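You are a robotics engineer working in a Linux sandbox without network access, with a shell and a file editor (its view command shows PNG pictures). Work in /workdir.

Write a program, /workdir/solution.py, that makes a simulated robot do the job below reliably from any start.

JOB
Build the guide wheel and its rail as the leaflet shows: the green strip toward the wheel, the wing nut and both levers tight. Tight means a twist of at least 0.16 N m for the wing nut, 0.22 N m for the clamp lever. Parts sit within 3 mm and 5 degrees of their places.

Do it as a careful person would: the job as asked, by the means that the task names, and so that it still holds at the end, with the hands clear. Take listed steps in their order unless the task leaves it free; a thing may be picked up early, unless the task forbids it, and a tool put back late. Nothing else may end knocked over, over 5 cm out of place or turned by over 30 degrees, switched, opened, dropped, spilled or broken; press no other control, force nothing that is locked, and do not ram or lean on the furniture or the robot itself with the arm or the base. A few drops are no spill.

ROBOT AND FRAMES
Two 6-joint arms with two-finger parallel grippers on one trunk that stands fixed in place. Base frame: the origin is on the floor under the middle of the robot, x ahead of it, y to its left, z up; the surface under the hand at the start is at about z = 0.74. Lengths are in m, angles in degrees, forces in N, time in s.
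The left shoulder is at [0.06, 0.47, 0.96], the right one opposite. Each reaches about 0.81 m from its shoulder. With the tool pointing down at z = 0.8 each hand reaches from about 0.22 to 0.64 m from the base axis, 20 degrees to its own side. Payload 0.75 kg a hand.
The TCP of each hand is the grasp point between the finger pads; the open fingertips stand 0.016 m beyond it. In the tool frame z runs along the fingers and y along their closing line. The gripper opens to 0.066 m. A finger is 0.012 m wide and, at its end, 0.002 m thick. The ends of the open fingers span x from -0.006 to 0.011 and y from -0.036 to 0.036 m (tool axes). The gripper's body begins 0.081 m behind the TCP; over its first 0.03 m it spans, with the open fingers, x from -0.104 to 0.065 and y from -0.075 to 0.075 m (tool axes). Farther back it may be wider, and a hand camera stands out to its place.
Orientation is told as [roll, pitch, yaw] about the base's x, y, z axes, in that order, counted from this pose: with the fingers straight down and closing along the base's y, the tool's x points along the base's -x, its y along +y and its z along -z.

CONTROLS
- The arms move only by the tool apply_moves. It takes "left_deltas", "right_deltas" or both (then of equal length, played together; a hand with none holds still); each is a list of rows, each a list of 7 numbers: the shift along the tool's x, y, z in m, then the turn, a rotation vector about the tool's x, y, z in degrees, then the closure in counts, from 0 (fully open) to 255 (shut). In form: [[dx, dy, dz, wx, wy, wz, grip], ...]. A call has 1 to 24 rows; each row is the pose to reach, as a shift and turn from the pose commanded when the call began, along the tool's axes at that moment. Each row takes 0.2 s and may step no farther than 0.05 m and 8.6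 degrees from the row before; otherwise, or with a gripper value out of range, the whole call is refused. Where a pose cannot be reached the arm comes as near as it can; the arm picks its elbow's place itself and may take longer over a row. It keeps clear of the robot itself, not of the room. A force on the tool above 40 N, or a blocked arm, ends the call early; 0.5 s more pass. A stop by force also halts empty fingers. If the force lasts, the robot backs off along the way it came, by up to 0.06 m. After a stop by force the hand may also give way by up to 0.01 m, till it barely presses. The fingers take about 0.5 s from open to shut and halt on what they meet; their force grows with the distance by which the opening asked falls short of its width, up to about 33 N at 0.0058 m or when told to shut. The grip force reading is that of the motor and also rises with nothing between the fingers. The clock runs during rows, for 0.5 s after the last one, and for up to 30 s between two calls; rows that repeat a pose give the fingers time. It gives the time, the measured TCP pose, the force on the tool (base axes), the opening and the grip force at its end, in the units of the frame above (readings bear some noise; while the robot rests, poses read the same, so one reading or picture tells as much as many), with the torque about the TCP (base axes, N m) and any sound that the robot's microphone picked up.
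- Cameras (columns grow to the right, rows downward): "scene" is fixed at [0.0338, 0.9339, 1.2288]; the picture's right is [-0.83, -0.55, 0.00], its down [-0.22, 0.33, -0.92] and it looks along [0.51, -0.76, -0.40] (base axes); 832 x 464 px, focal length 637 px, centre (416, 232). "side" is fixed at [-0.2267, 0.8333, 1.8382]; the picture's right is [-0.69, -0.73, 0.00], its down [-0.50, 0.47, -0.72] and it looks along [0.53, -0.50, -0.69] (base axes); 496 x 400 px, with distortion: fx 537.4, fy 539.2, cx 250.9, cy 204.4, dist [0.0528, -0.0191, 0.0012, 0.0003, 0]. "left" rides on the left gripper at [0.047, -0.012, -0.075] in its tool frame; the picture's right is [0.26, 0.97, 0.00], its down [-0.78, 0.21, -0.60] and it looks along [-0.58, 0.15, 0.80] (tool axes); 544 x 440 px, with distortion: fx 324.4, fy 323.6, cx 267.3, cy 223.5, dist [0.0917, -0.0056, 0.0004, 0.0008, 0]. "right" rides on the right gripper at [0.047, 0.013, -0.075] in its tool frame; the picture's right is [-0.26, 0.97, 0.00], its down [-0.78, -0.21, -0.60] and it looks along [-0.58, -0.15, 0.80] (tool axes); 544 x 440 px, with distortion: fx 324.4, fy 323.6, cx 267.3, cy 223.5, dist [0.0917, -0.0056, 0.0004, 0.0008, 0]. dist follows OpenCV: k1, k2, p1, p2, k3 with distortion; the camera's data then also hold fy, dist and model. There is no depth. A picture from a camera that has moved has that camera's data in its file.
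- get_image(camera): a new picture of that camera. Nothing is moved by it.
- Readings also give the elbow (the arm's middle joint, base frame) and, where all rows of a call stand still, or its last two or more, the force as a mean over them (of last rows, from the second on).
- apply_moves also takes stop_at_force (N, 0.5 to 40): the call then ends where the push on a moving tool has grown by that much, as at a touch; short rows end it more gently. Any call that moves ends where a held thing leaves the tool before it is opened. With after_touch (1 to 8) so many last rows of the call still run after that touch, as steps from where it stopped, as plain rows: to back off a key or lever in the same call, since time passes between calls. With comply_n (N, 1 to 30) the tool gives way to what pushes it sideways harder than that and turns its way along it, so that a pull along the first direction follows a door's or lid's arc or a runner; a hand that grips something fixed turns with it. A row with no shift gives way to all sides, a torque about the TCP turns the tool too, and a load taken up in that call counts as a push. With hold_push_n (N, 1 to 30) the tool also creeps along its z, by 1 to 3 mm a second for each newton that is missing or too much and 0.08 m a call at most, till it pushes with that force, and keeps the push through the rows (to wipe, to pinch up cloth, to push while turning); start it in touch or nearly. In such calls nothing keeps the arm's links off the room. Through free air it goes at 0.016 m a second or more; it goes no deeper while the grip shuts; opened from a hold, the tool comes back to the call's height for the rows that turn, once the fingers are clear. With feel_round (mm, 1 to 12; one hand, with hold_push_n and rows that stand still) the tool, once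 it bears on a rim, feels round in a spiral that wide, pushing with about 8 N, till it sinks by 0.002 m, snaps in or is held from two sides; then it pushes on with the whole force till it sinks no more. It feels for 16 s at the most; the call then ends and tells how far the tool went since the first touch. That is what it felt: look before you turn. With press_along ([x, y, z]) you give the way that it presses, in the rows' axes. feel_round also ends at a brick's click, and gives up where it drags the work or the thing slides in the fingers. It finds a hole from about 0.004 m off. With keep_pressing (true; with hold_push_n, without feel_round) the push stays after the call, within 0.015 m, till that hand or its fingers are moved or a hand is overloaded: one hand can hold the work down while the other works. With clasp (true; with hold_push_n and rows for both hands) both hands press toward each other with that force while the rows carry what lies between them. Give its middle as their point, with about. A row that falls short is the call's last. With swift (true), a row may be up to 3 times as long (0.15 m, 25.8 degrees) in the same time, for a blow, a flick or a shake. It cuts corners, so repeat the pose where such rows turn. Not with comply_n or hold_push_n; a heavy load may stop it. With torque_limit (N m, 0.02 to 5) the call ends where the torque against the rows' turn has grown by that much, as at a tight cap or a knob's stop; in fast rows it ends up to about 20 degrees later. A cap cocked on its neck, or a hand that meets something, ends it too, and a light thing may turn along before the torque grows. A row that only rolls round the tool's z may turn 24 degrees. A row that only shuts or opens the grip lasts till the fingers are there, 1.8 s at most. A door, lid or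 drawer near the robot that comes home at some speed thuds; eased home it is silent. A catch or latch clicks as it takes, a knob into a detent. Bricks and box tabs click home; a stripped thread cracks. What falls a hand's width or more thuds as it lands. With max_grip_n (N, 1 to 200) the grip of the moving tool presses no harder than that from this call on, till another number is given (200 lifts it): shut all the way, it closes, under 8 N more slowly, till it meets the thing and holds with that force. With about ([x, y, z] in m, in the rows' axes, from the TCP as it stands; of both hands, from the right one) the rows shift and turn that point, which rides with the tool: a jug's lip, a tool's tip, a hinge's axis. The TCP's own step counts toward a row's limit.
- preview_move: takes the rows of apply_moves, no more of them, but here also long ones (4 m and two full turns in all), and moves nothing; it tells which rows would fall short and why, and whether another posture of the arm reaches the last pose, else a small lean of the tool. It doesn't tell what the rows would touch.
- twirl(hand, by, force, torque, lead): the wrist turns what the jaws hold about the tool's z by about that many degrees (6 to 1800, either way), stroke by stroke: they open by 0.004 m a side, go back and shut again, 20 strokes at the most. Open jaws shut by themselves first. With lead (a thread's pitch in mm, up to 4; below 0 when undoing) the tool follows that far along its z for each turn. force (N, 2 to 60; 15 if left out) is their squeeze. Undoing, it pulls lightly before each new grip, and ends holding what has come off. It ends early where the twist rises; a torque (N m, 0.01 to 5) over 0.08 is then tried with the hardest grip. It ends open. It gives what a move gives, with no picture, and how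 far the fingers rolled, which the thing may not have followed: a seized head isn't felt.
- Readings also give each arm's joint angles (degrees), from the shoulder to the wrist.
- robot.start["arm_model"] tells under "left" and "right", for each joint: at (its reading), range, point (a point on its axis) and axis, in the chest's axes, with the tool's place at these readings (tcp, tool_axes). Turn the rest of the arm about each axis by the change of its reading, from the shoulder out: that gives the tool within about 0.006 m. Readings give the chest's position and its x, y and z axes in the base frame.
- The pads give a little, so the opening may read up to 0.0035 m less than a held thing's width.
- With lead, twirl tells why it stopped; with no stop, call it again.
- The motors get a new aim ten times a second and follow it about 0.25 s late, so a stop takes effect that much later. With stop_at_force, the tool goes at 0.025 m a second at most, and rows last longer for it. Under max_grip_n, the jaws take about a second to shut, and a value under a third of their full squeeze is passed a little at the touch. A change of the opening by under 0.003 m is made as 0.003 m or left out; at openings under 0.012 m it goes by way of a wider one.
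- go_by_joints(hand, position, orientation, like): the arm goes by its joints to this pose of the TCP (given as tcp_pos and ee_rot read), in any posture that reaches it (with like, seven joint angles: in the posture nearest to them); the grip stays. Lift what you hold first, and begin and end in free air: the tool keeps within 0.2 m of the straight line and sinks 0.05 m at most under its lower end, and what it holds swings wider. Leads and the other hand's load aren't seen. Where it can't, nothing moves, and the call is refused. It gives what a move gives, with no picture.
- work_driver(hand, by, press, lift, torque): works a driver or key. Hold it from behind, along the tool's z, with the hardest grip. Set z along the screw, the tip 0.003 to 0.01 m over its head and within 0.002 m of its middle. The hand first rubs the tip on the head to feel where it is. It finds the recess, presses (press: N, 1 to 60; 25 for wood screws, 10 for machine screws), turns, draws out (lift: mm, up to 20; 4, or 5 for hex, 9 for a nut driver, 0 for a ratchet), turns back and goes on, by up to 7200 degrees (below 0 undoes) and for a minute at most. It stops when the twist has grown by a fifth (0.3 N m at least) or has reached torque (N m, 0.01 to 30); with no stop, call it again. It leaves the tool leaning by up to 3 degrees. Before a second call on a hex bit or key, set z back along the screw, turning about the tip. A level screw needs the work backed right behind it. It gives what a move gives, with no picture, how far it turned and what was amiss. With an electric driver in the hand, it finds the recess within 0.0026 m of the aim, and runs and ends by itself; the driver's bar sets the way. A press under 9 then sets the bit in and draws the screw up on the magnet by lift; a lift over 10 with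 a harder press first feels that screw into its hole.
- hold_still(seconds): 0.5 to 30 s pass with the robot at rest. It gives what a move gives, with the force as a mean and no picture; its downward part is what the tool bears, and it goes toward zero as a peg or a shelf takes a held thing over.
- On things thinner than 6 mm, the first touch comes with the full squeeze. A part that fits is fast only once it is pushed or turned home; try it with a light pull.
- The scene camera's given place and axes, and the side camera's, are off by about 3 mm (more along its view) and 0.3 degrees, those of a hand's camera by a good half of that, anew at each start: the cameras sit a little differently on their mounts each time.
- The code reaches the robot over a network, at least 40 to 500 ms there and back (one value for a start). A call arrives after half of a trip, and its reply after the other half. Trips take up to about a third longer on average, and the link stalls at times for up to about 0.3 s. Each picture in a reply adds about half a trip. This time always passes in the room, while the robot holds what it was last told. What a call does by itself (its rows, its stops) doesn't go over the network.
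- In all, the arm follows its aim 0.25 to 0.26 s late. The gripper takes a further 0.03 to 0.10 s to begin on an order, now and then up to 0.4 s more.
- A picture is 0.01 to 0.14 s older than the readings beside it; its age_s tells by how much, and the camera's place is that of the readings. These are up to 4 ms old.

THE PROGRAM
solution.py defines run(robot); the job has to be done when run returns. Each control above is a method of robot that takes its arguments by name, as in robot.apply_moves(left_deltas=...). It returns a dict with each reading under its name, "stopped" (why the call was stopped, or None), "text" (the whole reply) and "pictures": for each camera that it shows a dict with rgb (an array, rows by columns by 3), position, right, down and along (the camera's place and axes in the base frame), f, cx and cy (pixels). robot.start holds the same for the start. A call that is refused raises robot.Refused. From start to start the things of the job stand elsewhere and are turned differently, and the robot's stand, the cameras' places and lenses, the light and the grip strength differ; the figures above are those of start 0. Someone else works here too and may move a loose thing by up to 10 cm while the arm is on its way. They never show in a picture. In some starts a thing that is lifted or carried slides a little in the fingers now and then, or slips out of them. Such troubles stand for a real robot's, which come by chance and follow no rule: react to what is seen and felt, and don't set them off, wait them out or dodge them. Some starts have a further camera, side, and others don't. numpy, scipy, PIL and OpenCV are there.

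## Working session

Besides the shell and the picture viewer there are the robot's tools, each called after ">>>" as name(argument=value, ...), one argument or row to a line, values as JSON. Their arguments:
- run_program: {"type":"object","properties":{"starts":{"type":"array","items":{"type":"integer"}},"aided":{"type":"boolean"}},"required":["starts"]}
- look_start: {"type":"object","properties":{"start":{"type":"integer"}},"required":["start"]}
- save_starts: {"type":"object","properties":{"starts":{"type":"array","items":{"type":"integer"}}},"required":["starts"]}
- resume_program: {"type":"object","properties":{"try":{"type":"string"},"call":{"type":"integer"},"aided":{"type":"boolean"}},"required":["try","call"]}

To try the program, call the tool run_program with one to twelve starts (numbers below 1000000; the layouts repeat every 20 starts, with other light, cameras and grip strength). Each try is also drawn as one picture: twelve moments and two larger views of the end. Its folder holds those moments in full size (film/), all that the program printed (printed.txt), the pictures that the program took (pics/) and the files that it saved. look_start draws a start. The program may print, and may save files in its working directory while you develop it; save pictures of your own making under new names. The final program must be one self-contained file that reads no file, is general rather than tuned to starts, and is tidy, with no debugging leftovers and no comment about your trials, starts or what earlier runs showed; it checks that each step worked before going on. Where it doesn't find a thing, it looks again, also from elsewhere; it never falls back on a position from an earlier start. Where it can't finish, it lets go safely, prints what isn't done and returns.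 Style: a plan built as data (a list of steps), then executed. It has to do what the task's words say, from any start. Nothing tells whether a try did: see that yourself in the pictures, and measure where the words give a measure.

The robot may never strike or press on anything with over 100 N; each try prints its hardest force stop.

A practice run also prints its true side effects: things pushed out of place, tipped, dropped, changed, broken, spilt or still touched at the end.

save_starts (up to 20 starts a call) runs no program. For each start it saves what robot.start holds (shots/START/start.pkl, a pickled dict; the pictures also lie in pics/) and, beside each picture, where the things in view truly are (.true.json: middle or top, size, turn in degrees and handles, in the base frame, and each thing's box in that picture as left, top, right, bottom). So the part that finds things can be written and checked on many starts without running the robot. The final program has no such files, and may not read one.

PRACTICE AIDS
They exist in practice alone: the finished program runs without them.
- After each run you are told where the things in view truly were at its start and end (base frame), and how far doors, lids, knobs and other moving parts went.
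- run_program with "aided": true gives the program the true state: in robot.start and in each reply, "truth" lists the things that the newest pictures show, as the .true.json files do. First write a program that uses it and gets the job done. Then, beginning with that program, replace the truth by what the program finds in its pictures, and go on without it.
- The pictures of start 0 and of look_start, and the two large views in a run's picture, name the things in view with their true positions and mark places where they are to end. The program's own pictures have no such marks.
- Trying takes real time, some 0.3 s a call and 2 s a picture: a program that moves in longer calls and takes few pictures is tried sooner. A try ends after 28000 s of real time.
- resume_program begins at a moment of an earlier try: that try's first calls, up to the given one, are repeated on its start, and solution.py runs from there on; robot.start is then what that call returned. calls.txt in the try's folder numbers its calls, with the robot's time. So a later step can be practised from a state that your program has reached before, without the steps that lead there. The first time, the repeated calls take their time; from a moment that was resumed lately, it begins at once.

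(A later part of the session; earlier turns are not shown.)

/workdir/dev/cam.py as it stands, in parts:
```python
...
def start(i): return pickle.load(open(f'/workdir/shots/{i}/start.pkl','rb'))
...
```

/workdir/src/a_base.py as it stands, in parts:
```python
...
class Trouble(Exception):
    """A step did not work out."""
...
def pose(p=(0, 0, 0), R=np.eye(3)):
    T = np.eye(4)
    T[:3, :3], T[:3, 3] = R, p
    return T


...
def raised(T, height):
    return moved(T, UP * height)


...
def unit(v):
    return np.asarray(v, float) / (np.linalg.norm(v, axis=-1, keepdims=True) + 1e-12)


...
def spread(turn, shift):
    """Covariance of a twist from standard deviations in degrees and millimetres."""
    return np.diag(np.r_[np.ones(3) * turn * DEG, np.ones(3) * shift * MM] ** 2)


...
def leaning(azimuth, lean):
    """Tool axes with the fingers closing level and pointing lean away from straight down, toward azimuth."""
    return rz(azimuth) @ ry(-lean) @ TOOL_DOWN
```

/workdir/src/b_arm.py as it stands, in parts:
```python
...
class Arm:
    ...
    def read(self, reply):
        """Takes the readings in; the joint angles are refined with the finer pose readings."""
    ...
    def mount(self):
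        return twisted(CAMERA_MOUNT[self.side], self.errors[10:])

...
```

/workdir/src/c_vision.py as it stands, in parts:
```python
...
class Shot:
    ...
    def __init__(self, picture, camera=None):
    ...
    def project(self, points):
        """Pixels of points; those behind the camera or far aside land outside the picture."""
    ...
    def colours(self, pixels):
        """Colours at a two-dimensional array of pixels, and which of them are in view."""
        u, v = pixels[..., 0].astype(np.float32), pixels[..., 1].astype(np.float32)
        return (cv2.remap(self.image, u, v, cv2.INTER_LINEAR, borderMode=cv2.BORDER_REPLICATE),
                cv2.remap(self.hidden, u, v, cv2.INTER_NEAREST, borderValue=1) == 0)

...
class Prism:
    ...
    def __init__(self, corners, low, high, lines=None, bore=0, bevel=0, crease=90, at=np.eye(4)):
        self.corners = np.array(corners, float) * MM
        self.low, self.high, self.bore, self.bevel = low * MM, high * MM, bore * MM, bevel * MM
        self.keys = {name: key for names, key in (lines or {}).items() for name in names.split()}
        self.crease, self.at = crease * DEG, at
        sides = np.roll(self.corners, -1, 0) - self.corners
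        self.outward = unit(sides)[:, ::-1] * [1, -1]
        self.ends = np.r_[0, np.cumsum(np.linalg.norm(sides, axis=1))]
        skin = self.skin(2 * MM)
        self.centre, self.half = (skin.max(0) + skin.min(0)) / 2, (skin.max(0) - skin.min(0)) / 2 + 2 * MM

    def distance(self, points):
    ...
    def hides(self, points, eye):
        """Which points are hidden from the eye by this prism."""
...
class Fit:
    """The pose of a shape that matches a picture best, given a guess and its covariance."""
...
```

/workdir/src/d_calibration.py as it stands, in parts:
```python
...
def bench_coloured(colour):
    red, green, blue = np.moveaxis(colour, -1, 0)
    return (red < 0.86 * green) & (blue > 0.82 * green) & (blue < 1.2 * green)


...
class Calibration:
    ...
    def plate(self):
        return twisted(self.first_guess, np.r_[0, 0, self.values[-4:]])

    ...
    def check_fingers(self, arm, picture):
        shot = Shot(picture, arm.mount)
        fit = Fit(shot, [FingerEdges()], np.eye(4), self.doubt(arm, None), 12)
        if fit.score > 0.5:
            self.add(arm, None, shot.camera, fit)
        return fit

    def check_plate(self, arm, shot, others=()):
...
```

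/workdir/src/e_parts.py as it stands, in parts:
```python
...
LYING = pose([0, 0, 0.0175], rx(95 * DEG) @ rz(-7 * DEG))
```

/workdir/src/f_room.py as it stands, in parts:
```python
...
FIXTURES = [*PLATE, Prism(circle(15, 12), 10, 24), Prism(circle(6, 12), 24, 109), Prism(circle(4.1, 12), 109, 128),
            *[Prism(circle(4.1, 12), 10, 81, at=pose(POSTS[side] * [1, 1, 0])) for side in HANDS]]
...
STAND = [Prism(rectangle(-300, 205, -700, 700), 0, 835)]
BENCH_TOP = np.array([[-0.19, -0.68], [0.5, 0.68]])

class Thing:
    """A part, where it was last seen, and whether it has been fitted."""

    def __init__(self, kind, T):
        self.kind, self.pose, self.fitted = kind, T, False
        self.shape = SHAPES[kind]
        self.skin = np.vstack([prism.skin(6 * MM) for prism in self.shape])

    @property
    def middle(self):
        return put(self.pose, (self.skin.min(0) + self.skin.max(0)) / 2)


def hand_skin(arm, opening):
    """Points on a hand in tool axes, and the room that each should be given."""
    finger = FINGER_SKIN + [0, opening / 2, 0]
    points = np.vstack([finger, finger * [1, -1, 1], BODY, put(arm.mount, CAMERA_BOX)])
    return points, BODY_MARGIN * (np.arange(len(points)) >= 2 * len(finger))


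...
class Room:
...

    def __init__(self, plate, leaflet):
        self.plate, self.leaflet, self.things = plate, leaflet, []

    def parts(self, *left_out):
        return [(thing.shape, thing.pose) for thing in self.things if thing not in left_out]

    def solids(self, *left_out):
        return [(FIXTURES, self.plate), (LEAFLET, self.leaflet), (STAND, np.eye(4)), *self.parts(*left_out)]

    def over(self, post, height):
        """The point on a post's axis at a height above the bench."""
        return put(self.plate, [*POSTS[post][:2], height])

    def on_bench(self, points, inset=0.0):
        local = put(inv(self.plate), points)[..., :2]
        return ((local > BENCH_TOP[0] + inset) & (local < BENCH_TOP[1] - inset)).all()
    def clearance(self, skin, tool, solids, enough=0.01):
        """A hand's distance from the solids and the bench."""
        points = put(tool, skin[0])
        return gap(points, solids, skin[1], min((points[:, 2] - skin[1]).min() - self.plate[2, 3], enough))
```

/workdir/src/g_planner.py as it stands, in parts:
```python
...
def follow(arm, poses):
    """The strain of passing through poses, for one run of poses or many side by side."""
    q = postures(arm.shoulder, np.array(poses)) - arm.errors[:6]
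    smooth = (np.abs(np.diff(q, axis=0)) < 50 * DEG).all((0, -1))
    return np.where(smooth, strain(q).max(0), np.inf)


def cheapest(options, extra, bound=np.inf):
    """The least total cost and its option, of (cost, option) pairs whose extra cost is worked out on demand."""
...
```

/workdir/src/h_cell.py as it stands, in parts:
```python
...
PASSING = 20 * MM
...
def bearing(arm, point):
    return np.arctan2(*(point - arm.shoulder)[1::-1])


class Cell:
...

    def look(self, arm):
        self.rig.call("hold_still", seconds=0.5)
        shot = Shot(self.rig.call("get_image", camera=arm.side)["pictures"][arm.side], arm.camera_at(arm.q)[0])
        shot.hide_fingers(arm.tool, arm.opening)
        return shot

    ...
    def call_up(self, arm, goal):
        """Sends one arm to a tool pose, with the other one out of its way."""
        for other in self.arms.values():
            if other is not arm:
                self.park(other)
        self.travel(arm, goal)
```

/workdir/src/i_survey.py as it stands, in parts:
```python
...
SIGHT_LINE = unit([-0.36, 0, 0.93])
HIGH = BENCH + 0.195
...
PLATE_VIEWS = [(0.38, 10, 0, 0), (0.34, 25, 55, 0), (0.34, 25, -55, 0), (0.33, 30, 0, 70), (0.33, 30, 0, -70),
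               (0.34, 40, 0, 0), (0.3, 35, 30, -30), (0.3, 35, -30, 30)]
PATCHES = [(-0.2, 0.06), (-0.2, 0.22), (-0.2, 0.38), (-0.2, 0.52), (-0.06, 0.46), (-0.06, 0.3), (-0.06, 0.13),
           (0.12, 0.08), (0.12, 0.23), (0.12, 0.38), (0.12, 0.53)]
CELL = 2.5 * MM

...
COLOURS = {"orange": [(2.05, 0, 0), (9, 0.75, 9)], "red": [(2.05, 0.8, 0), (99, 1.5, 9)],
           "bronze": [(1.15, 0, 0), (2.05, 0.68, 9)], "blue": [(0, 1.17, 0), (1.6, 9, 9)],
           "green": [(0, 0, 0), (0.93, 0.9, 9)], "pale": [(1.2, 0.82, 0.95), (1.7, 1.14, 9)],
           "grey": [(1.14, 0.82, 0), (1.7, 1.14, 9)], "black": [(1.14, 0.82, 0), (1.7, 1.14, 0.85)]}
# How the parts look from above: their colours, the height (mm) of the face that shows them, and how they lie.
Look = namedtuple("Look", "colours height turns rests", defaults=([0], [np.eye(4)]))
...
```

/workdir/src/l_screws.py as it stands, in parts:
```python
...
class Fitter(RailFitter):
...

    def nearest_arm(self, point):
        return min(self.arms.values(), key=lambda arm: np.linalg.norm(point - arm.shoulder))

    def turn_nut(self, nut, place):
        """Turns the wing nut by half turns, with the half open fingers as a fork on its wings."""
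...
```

```bash
cd /workdir; python3 - <<'EOF'
s=open('src/i_survey.py').read()
a=s.index('# How the parts look from above'); 
s=s[:a]+'''# How the parts look from above: the colours of their prisms, the height (mm) to look at, and how they may lie.
Look = namedtuple("Look", "colours height turns rests", defaults=([0], [np.eye(4)]))
WHOLE = slice(None)
LOOKS = {"tyre": Look({"orange": WHOLE}, 32), "disc": Look({"pale": WHOLE}, 4),
         "rail": Look({"pale": slice(1), "green": slice(1, 2)}, 16, range(0, 360, 3)), "hub": Look({"pale": WHOLE}, 26),
         "lever": Look({"blue": WHOLE}, 18, range(0, 360, 10), [LYING]), "nut": Look({"red": WHOLE}, 16, range(0, 180, 15)),
         "bush": Look({"bronze": WHOLE}, 14), "sleeve": Look({"pale": WHOLE}, 42), "bearing": Look({"grey": WHOLE}, 16),
         "spacer": Look({"black": WHOLE}, 11)}
KIT = [*LOOKS, "lever", "sleeve"]


def chart(shots, grid, colours, known):
    """How far pictures agree on one of the colours at level points, where known solids do not account for it."""
    total, weights = np.zeros(grid.shape[:2], np.float32), np.full(grid.shape[:2], 1e-3, np.float32)
    for shot in shots:
        taken = shot.hidden.copy()
        for shape, T in known:
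            for prism in shape:
                cv2.fillConvexPoly(taken, cv2.convexHull(shot.project(put(T, prism.hull)).round().astype(np.int32)), 1)
        taken = cv2.dilate(taken, np.ones((5, 5), np.uint8))
        pixels = shot.project(grid).astype(np.float32)
        colour, seen = shot.colours(pixels)
        bench = colour[seen][::16][bench_coloured(colour[seen][::16])]
        if len(bench) > 20:
            red, green, blue = cv2.split(colour / np.median(bench, 0) + 1e-3)
            traits = cv2.merge([red / green, blue / green, green])
            shown = np.any([cv2.inRange(traits, *np.array(COLOURS[name], float)) for name in colours], 0)
            free = cv2.remap(taken, pixels, None, cv2.INTER_NEAREST, borderValue=1) == 0
            weight = unit(shot.camera[:3, 3] - grid[free])[:, 2] ** 6
            total[free] += weight * shown[free]
            weights[free] += weight
    return total / weights


def stencil(shape, T):
    """Weights that compare the inside of a shape's outline, seen from above, with a band round it."""
    size = int(max(np.abs(put(T, prism.hull)[:, :2]).max() for prism in shape) / CELL) + 5
    points = np.mgrid[-size:size + 1, -size:size + 1, -1:0].reshape(3, -1).T * CELL
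    inside = np.any([prism.hides(put(inv(T), points), put(inv(T), 10 * UP)) for prism in shape], 0)
    inside = inside.reshape(2 * size + 1, -1).astype(np.float32)
    band = cv2.dilate(inside, cv2.getStructuringElement(cv2.MORPH_ELLIPSE, (7, 7))) - inside
    return inside / inside.sum() - band / band.sum()


class Surveyor(Cell):
    """Calibrates the arms on the plate, and keeps track of the parts on the bench."""

    def face(self, arm, target, distance, lean, turn=0, roll=0, lowest=HIGH):
        """Turns the camera to a point, with the hand leaning more than asked where reach or room call for that."""
        skin, solids, options = hand_skin(arm, JAW), self.room.solids(), []
        for more in range(0, 61, 5):
            R = leaning(bearing(arm, target) + turn * DEG, (lean + more) * DEG) @ rz(roll * DEG)
            T = pose(target - R @ (arm.mount[:3, 3] * [1, 0, 1] + distance * SIGHT_LINE), R)
            T = raised(T, max(lowest - T[2, 3], 0))
            options.append((follow(arm, [T]) + more / 3, T))
        T = cheapest(options, lambda T: 0 if self.room.clearance(skin, T, solids, PASSING) >= PASSING else np.inf)[1]
        if T is not None:
            self.call_up(arm, T)
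        return T is not None

    def views(self, arm, targets, *view):
        return [self.look(arm) for target in targets if self.face(arm, target, *view)]

    def calibrate(self):
        for arm in self.arms.values():
            self.calibration.check_fingers(arm, self.rig.robot.start["pictures"][arm.side])
        for arm, view in itertools.product(self.arms.values(), PLATE_VIEWS):
            for shot in self.views(arm, [put(self.room.plate, [0.05, 0, 0])], *view):
                self.calibration.check_plate(arm, shot)
                self.room.plate = self.calibration.plate
        for arm in self.arms.values():
            if sum(by is arm and q is not None for by, q, _, _ in self.calibration.sightings) < 5:
                raise Trouble(f"the {arm.side} hand has not seen enough of the base plate")

    def fit(self, shot, thing, guess, doubt, search, start=None):
        others = [(FIXTURES, self.room.plate), *self.room.parts(thing)]
        return Fit(shot, thing.shape, guess, doubt, search, others, start)

    def grid(self, height, around=None, radius=np.inf):
        """Level points over the bench, or over a piece of it."""
        middle = np.zeros(2) if around is None else put(inv(self.room.plate), around)[:2]
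        xs, ys = (np.arange(max(low, at - radius), min(high, at + radius), CELL) for low, high, at in zip(*BENCH_TOP, middle))
        return put(self.room.plate, np.dstack([*np.meshgrid(xs, ys, indexing="ij"), np.full((len(xs), len(ys)), height)]))

    def likely_poses(self, shots, thing):
        """Merits and rough poses of the patches on the bench that are most like a part."""
        look = LOOKS[thing.kind]
        grid, merits = self.grid(look.height * MM), 0
        turned = [pose(R=rz(turn * DEG)) @ rest for turn in look.turns for rest in look.rests]
        for colour, prisms in look.colours.items():
            evidence = chart(shots, grid, [colour], self.room.solids(thing)[0 if colour in ("pale", "grey") else 1:])
            merits += np.array([cv2.filter2D(evidence, -1, stencil(thing.shape[prisms], T), borderType=cv2.BORDER_CONSTANT)
                                for T in turned]) / len(look.colours)
        for _ in range(3):
            k, i, j = np.unravel_index(merits.argmax(), merits.shape)
            yield merits[k, i, j], pose(grid[i, j] - UP * look.height * MM, self.room.plate[:3, :3]) @ turned[k]
            merits[:, np.linalg.norm(grid - grid[i, j], axis=-1) < 0.03] = 0

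    def confirm(self, shots, thing, guess):
        """How well a part's edges match the pictures that show it best, and its pose there."""
        def worth(shot):
            ray = shot.camera[:3, 3] - guess[:3, 3]
            return shot.colours(shot.project(put(guess, thing.skin))[None])[1].mean() ** 3 * ray[2] / (ray @ ray)

        doubt = spread(6 if thing.kind == "lever" else [0.3, 0.3, 6], [3, 3, 1])
        fits = [self.fit(shot, thing, guess, doubt, 4) for shot in sorted(shots, key=worth)[-2:]]
        best = max(fits, key=lambda fit: fit.support)
        return sum(fit.support for fit in fits) / max(sum(fit.count for fit in fits), 12), best.pose

    def find(self, shots):
        """Looks for the missing parts in pictures, and tells whether none is missing any more."""
        for thing in [thing for thing in self.room.missing if shots]:
            options = [(merit, *self.confirm(shots, thing, guess)) for merit, guess in self.likely_poses(shots, thing)]
            merit, score, T = max(options, key=lambda option: option[0] * option[1])
            self.note_find(thing, merit, score, T)  # DEV
            if merit * score > 0.24:
                thing.pose = T
                self.room.missing.remove(thing)
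                self.room.things.append(thing)
        return not self.room.missing

    def survey(self):
        """Finds all loose parts anew, looking a second time from elsewhere if need be."""
        self.room.lose(*self.room.loose())
        shots = []
        for offset, roll in (((0, 0), 0), ((0.06, 0.07), 30)):
            for arm in self.arms.values():
                targets = put(self.room.plate, np.c_[np.add(PATCHES, offset), np.zeros(len(PATCHES))] * [1, arm.sign, 1])
                shots += self.views(arm, targets, 0.4, -10, 0, roll)
            if self.find(shots):
                break
        self.room.fresh = True

    def relocate(self, thing):
        """Looks for a part round where it was, and else all over the bench."""
        around = thing.middle * [1, 1, 0] + UP * BENCH
        self.room.lose(thing)
        targets = around + np.array([[-0.08, 0.05, 0], [-0.08, -0.05, 0], [0.04, 0, 0]])
        if not self.find(self.views(self.nearest_arm(around), targets, 0.36, -10)):
            self.survey()

    def glance(self, arm, point):
        """Makes sure that nothing lies round a point on the bench but what is known."""
        if not self.room.fresh:
            shots = self.views(arm, [point * [1, 1, 0] + UP * BENCH], 0.36, -10)
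            strange = chart(shots, self.grid(15 * MM, point, 0.13), COLOURS, self.room.solids())
            self.note_glance(shots, strange)  # DEV
            if cv2.blur(strange, (5, 5)).max() > 0.7:
                self.survey()
                raise Trouble("something has been moved")
'''
s=s.replace('CELL = 2.5 * MM','CELL = 3 * MM')
open('src/i_survey.py','w').write(s)

s=open('src/c_vision.py').read()
s=s.replace('''        skin = self.skin(2 * MM)
        self.centre, self.half = (skin.max(0) + skin.min(0)) / 2, (skin.max(0) - skin.min(0)) / 2 + 2 * MM
''','''        self.hull = put(at, [[x, y, z] for x, y in self.corners for z in (self.low, self.high)])
        self.centre, self.half = (self.hull.max(0) + self.hull.min(0)) / 2, np.ptp(self.hull, axis=0) / 2
''')
open('src/c_vision.py','w').write(s)

s=open('src/f_room.py').read()
s=s.replace('''    def __init__(self, kind, T):
        self.kind, self.pose, self.fitted = kind, T, False
''','''    def __init__(self, kind, T=None):
        self.kind, self.pose, self.place = kind, T, None
''')
s=s.replace('"""A part, where it was last seen, and whether it has been fitted."""','"""A part, where it was last seen, and the place that it has been fitted in."""')
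s=s.replace('''    def __init__(self, plate, leaflet):
        self.plate, self.leaflet, self.things = plate, leaflet, []
''','''    def __init__(self, plate, leaflet):
        self.plate, self.leaflet = plate, leaflet
        self.things, self.missing = [], [Thing(kind) for kind in KIT]
        self.fresh = False

    def loose(self, kind=None):
        return [thing for thing in self.things if not thing.place and kind in (None, thing.kind)]

    def at(self, place):
        return next((thing for thing in self.things if thing.place == place), None)

    def lose(self, *things):
        self.things = [thing for thing in self.things if thing not in things]
        self.missing = sorted({*self.missing, *things}, key=lambda thing: KIT.index(thing.kind))
''')
s=s.replace("BENCH_TOP = np.array([[-0.19, -0.68], [0.5, 0.68]])","BENCH_TOP = np.array([[-0.19, -0.68], [0.42, 0.68]])\nKIT = [\"tyre\", \"disc\", \"rail\", \"hub\", \"lever\", \"lever\", \"nut\", \"bush\", \"sleeve\", \"sleeve\", \"bearing\", \"spacer\"]")
open('src/f_room.py','w').write(s)
s=open('src/i_survey.py').read().replace('KIT = [*LOOKS, "lever", "sleeve"]\n','')
open('src/i_survey.py','w').write(s)

s=open('src/h_cell.py').read()
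s=s.replace('''    def look(self, arm):''','''    def nearest_arm(self, point):
        return min(self.arms.values(), key=lambda arm: np.linalg.norm(point - arm.shoulder))

    def look(self, arm):''')
open('src/h_cell.py','w').write(s)
EOF
sed -n '1,200p' runs/031_start0/log.txt | grep -n "see\|FEEL" | head -50
```

```text
1:   see 0 check_hold rail 0.81/420 [-0.3  0.2  0. ] [ 0.2  0.8 -0.8] sd [0.12 0.23 0.12] at [632.5  48.6 846.3]
2:   see 1 check_hold rail 0.71/396 [-0.3  0.1 -0.1] [ 0.4  0.  -0.9] sd [0.13 0.47 0.11] at [632.7  49.9 847. ]
12:FEEL left [  2.6  -1.  -14.3] it sank and bears again, or is held from two sides; the comm then [  1.58  -0.95 -12.71]
23:   see 2 seat_rail rail 0.87/328 [ 0.1 -0.2 -0.1] [ 0.1 -0.9  0. ] sd [0.13 0.36 0.38] at [631.3  48.4 793.3]
24:   see 3 seat_rail rail 0.84/295 [ 0.3 -1.  -0.1] [0.9 1.6 0.1] sd [0.11 0.54 0.31] at [632.1  50.9 793.4]
```

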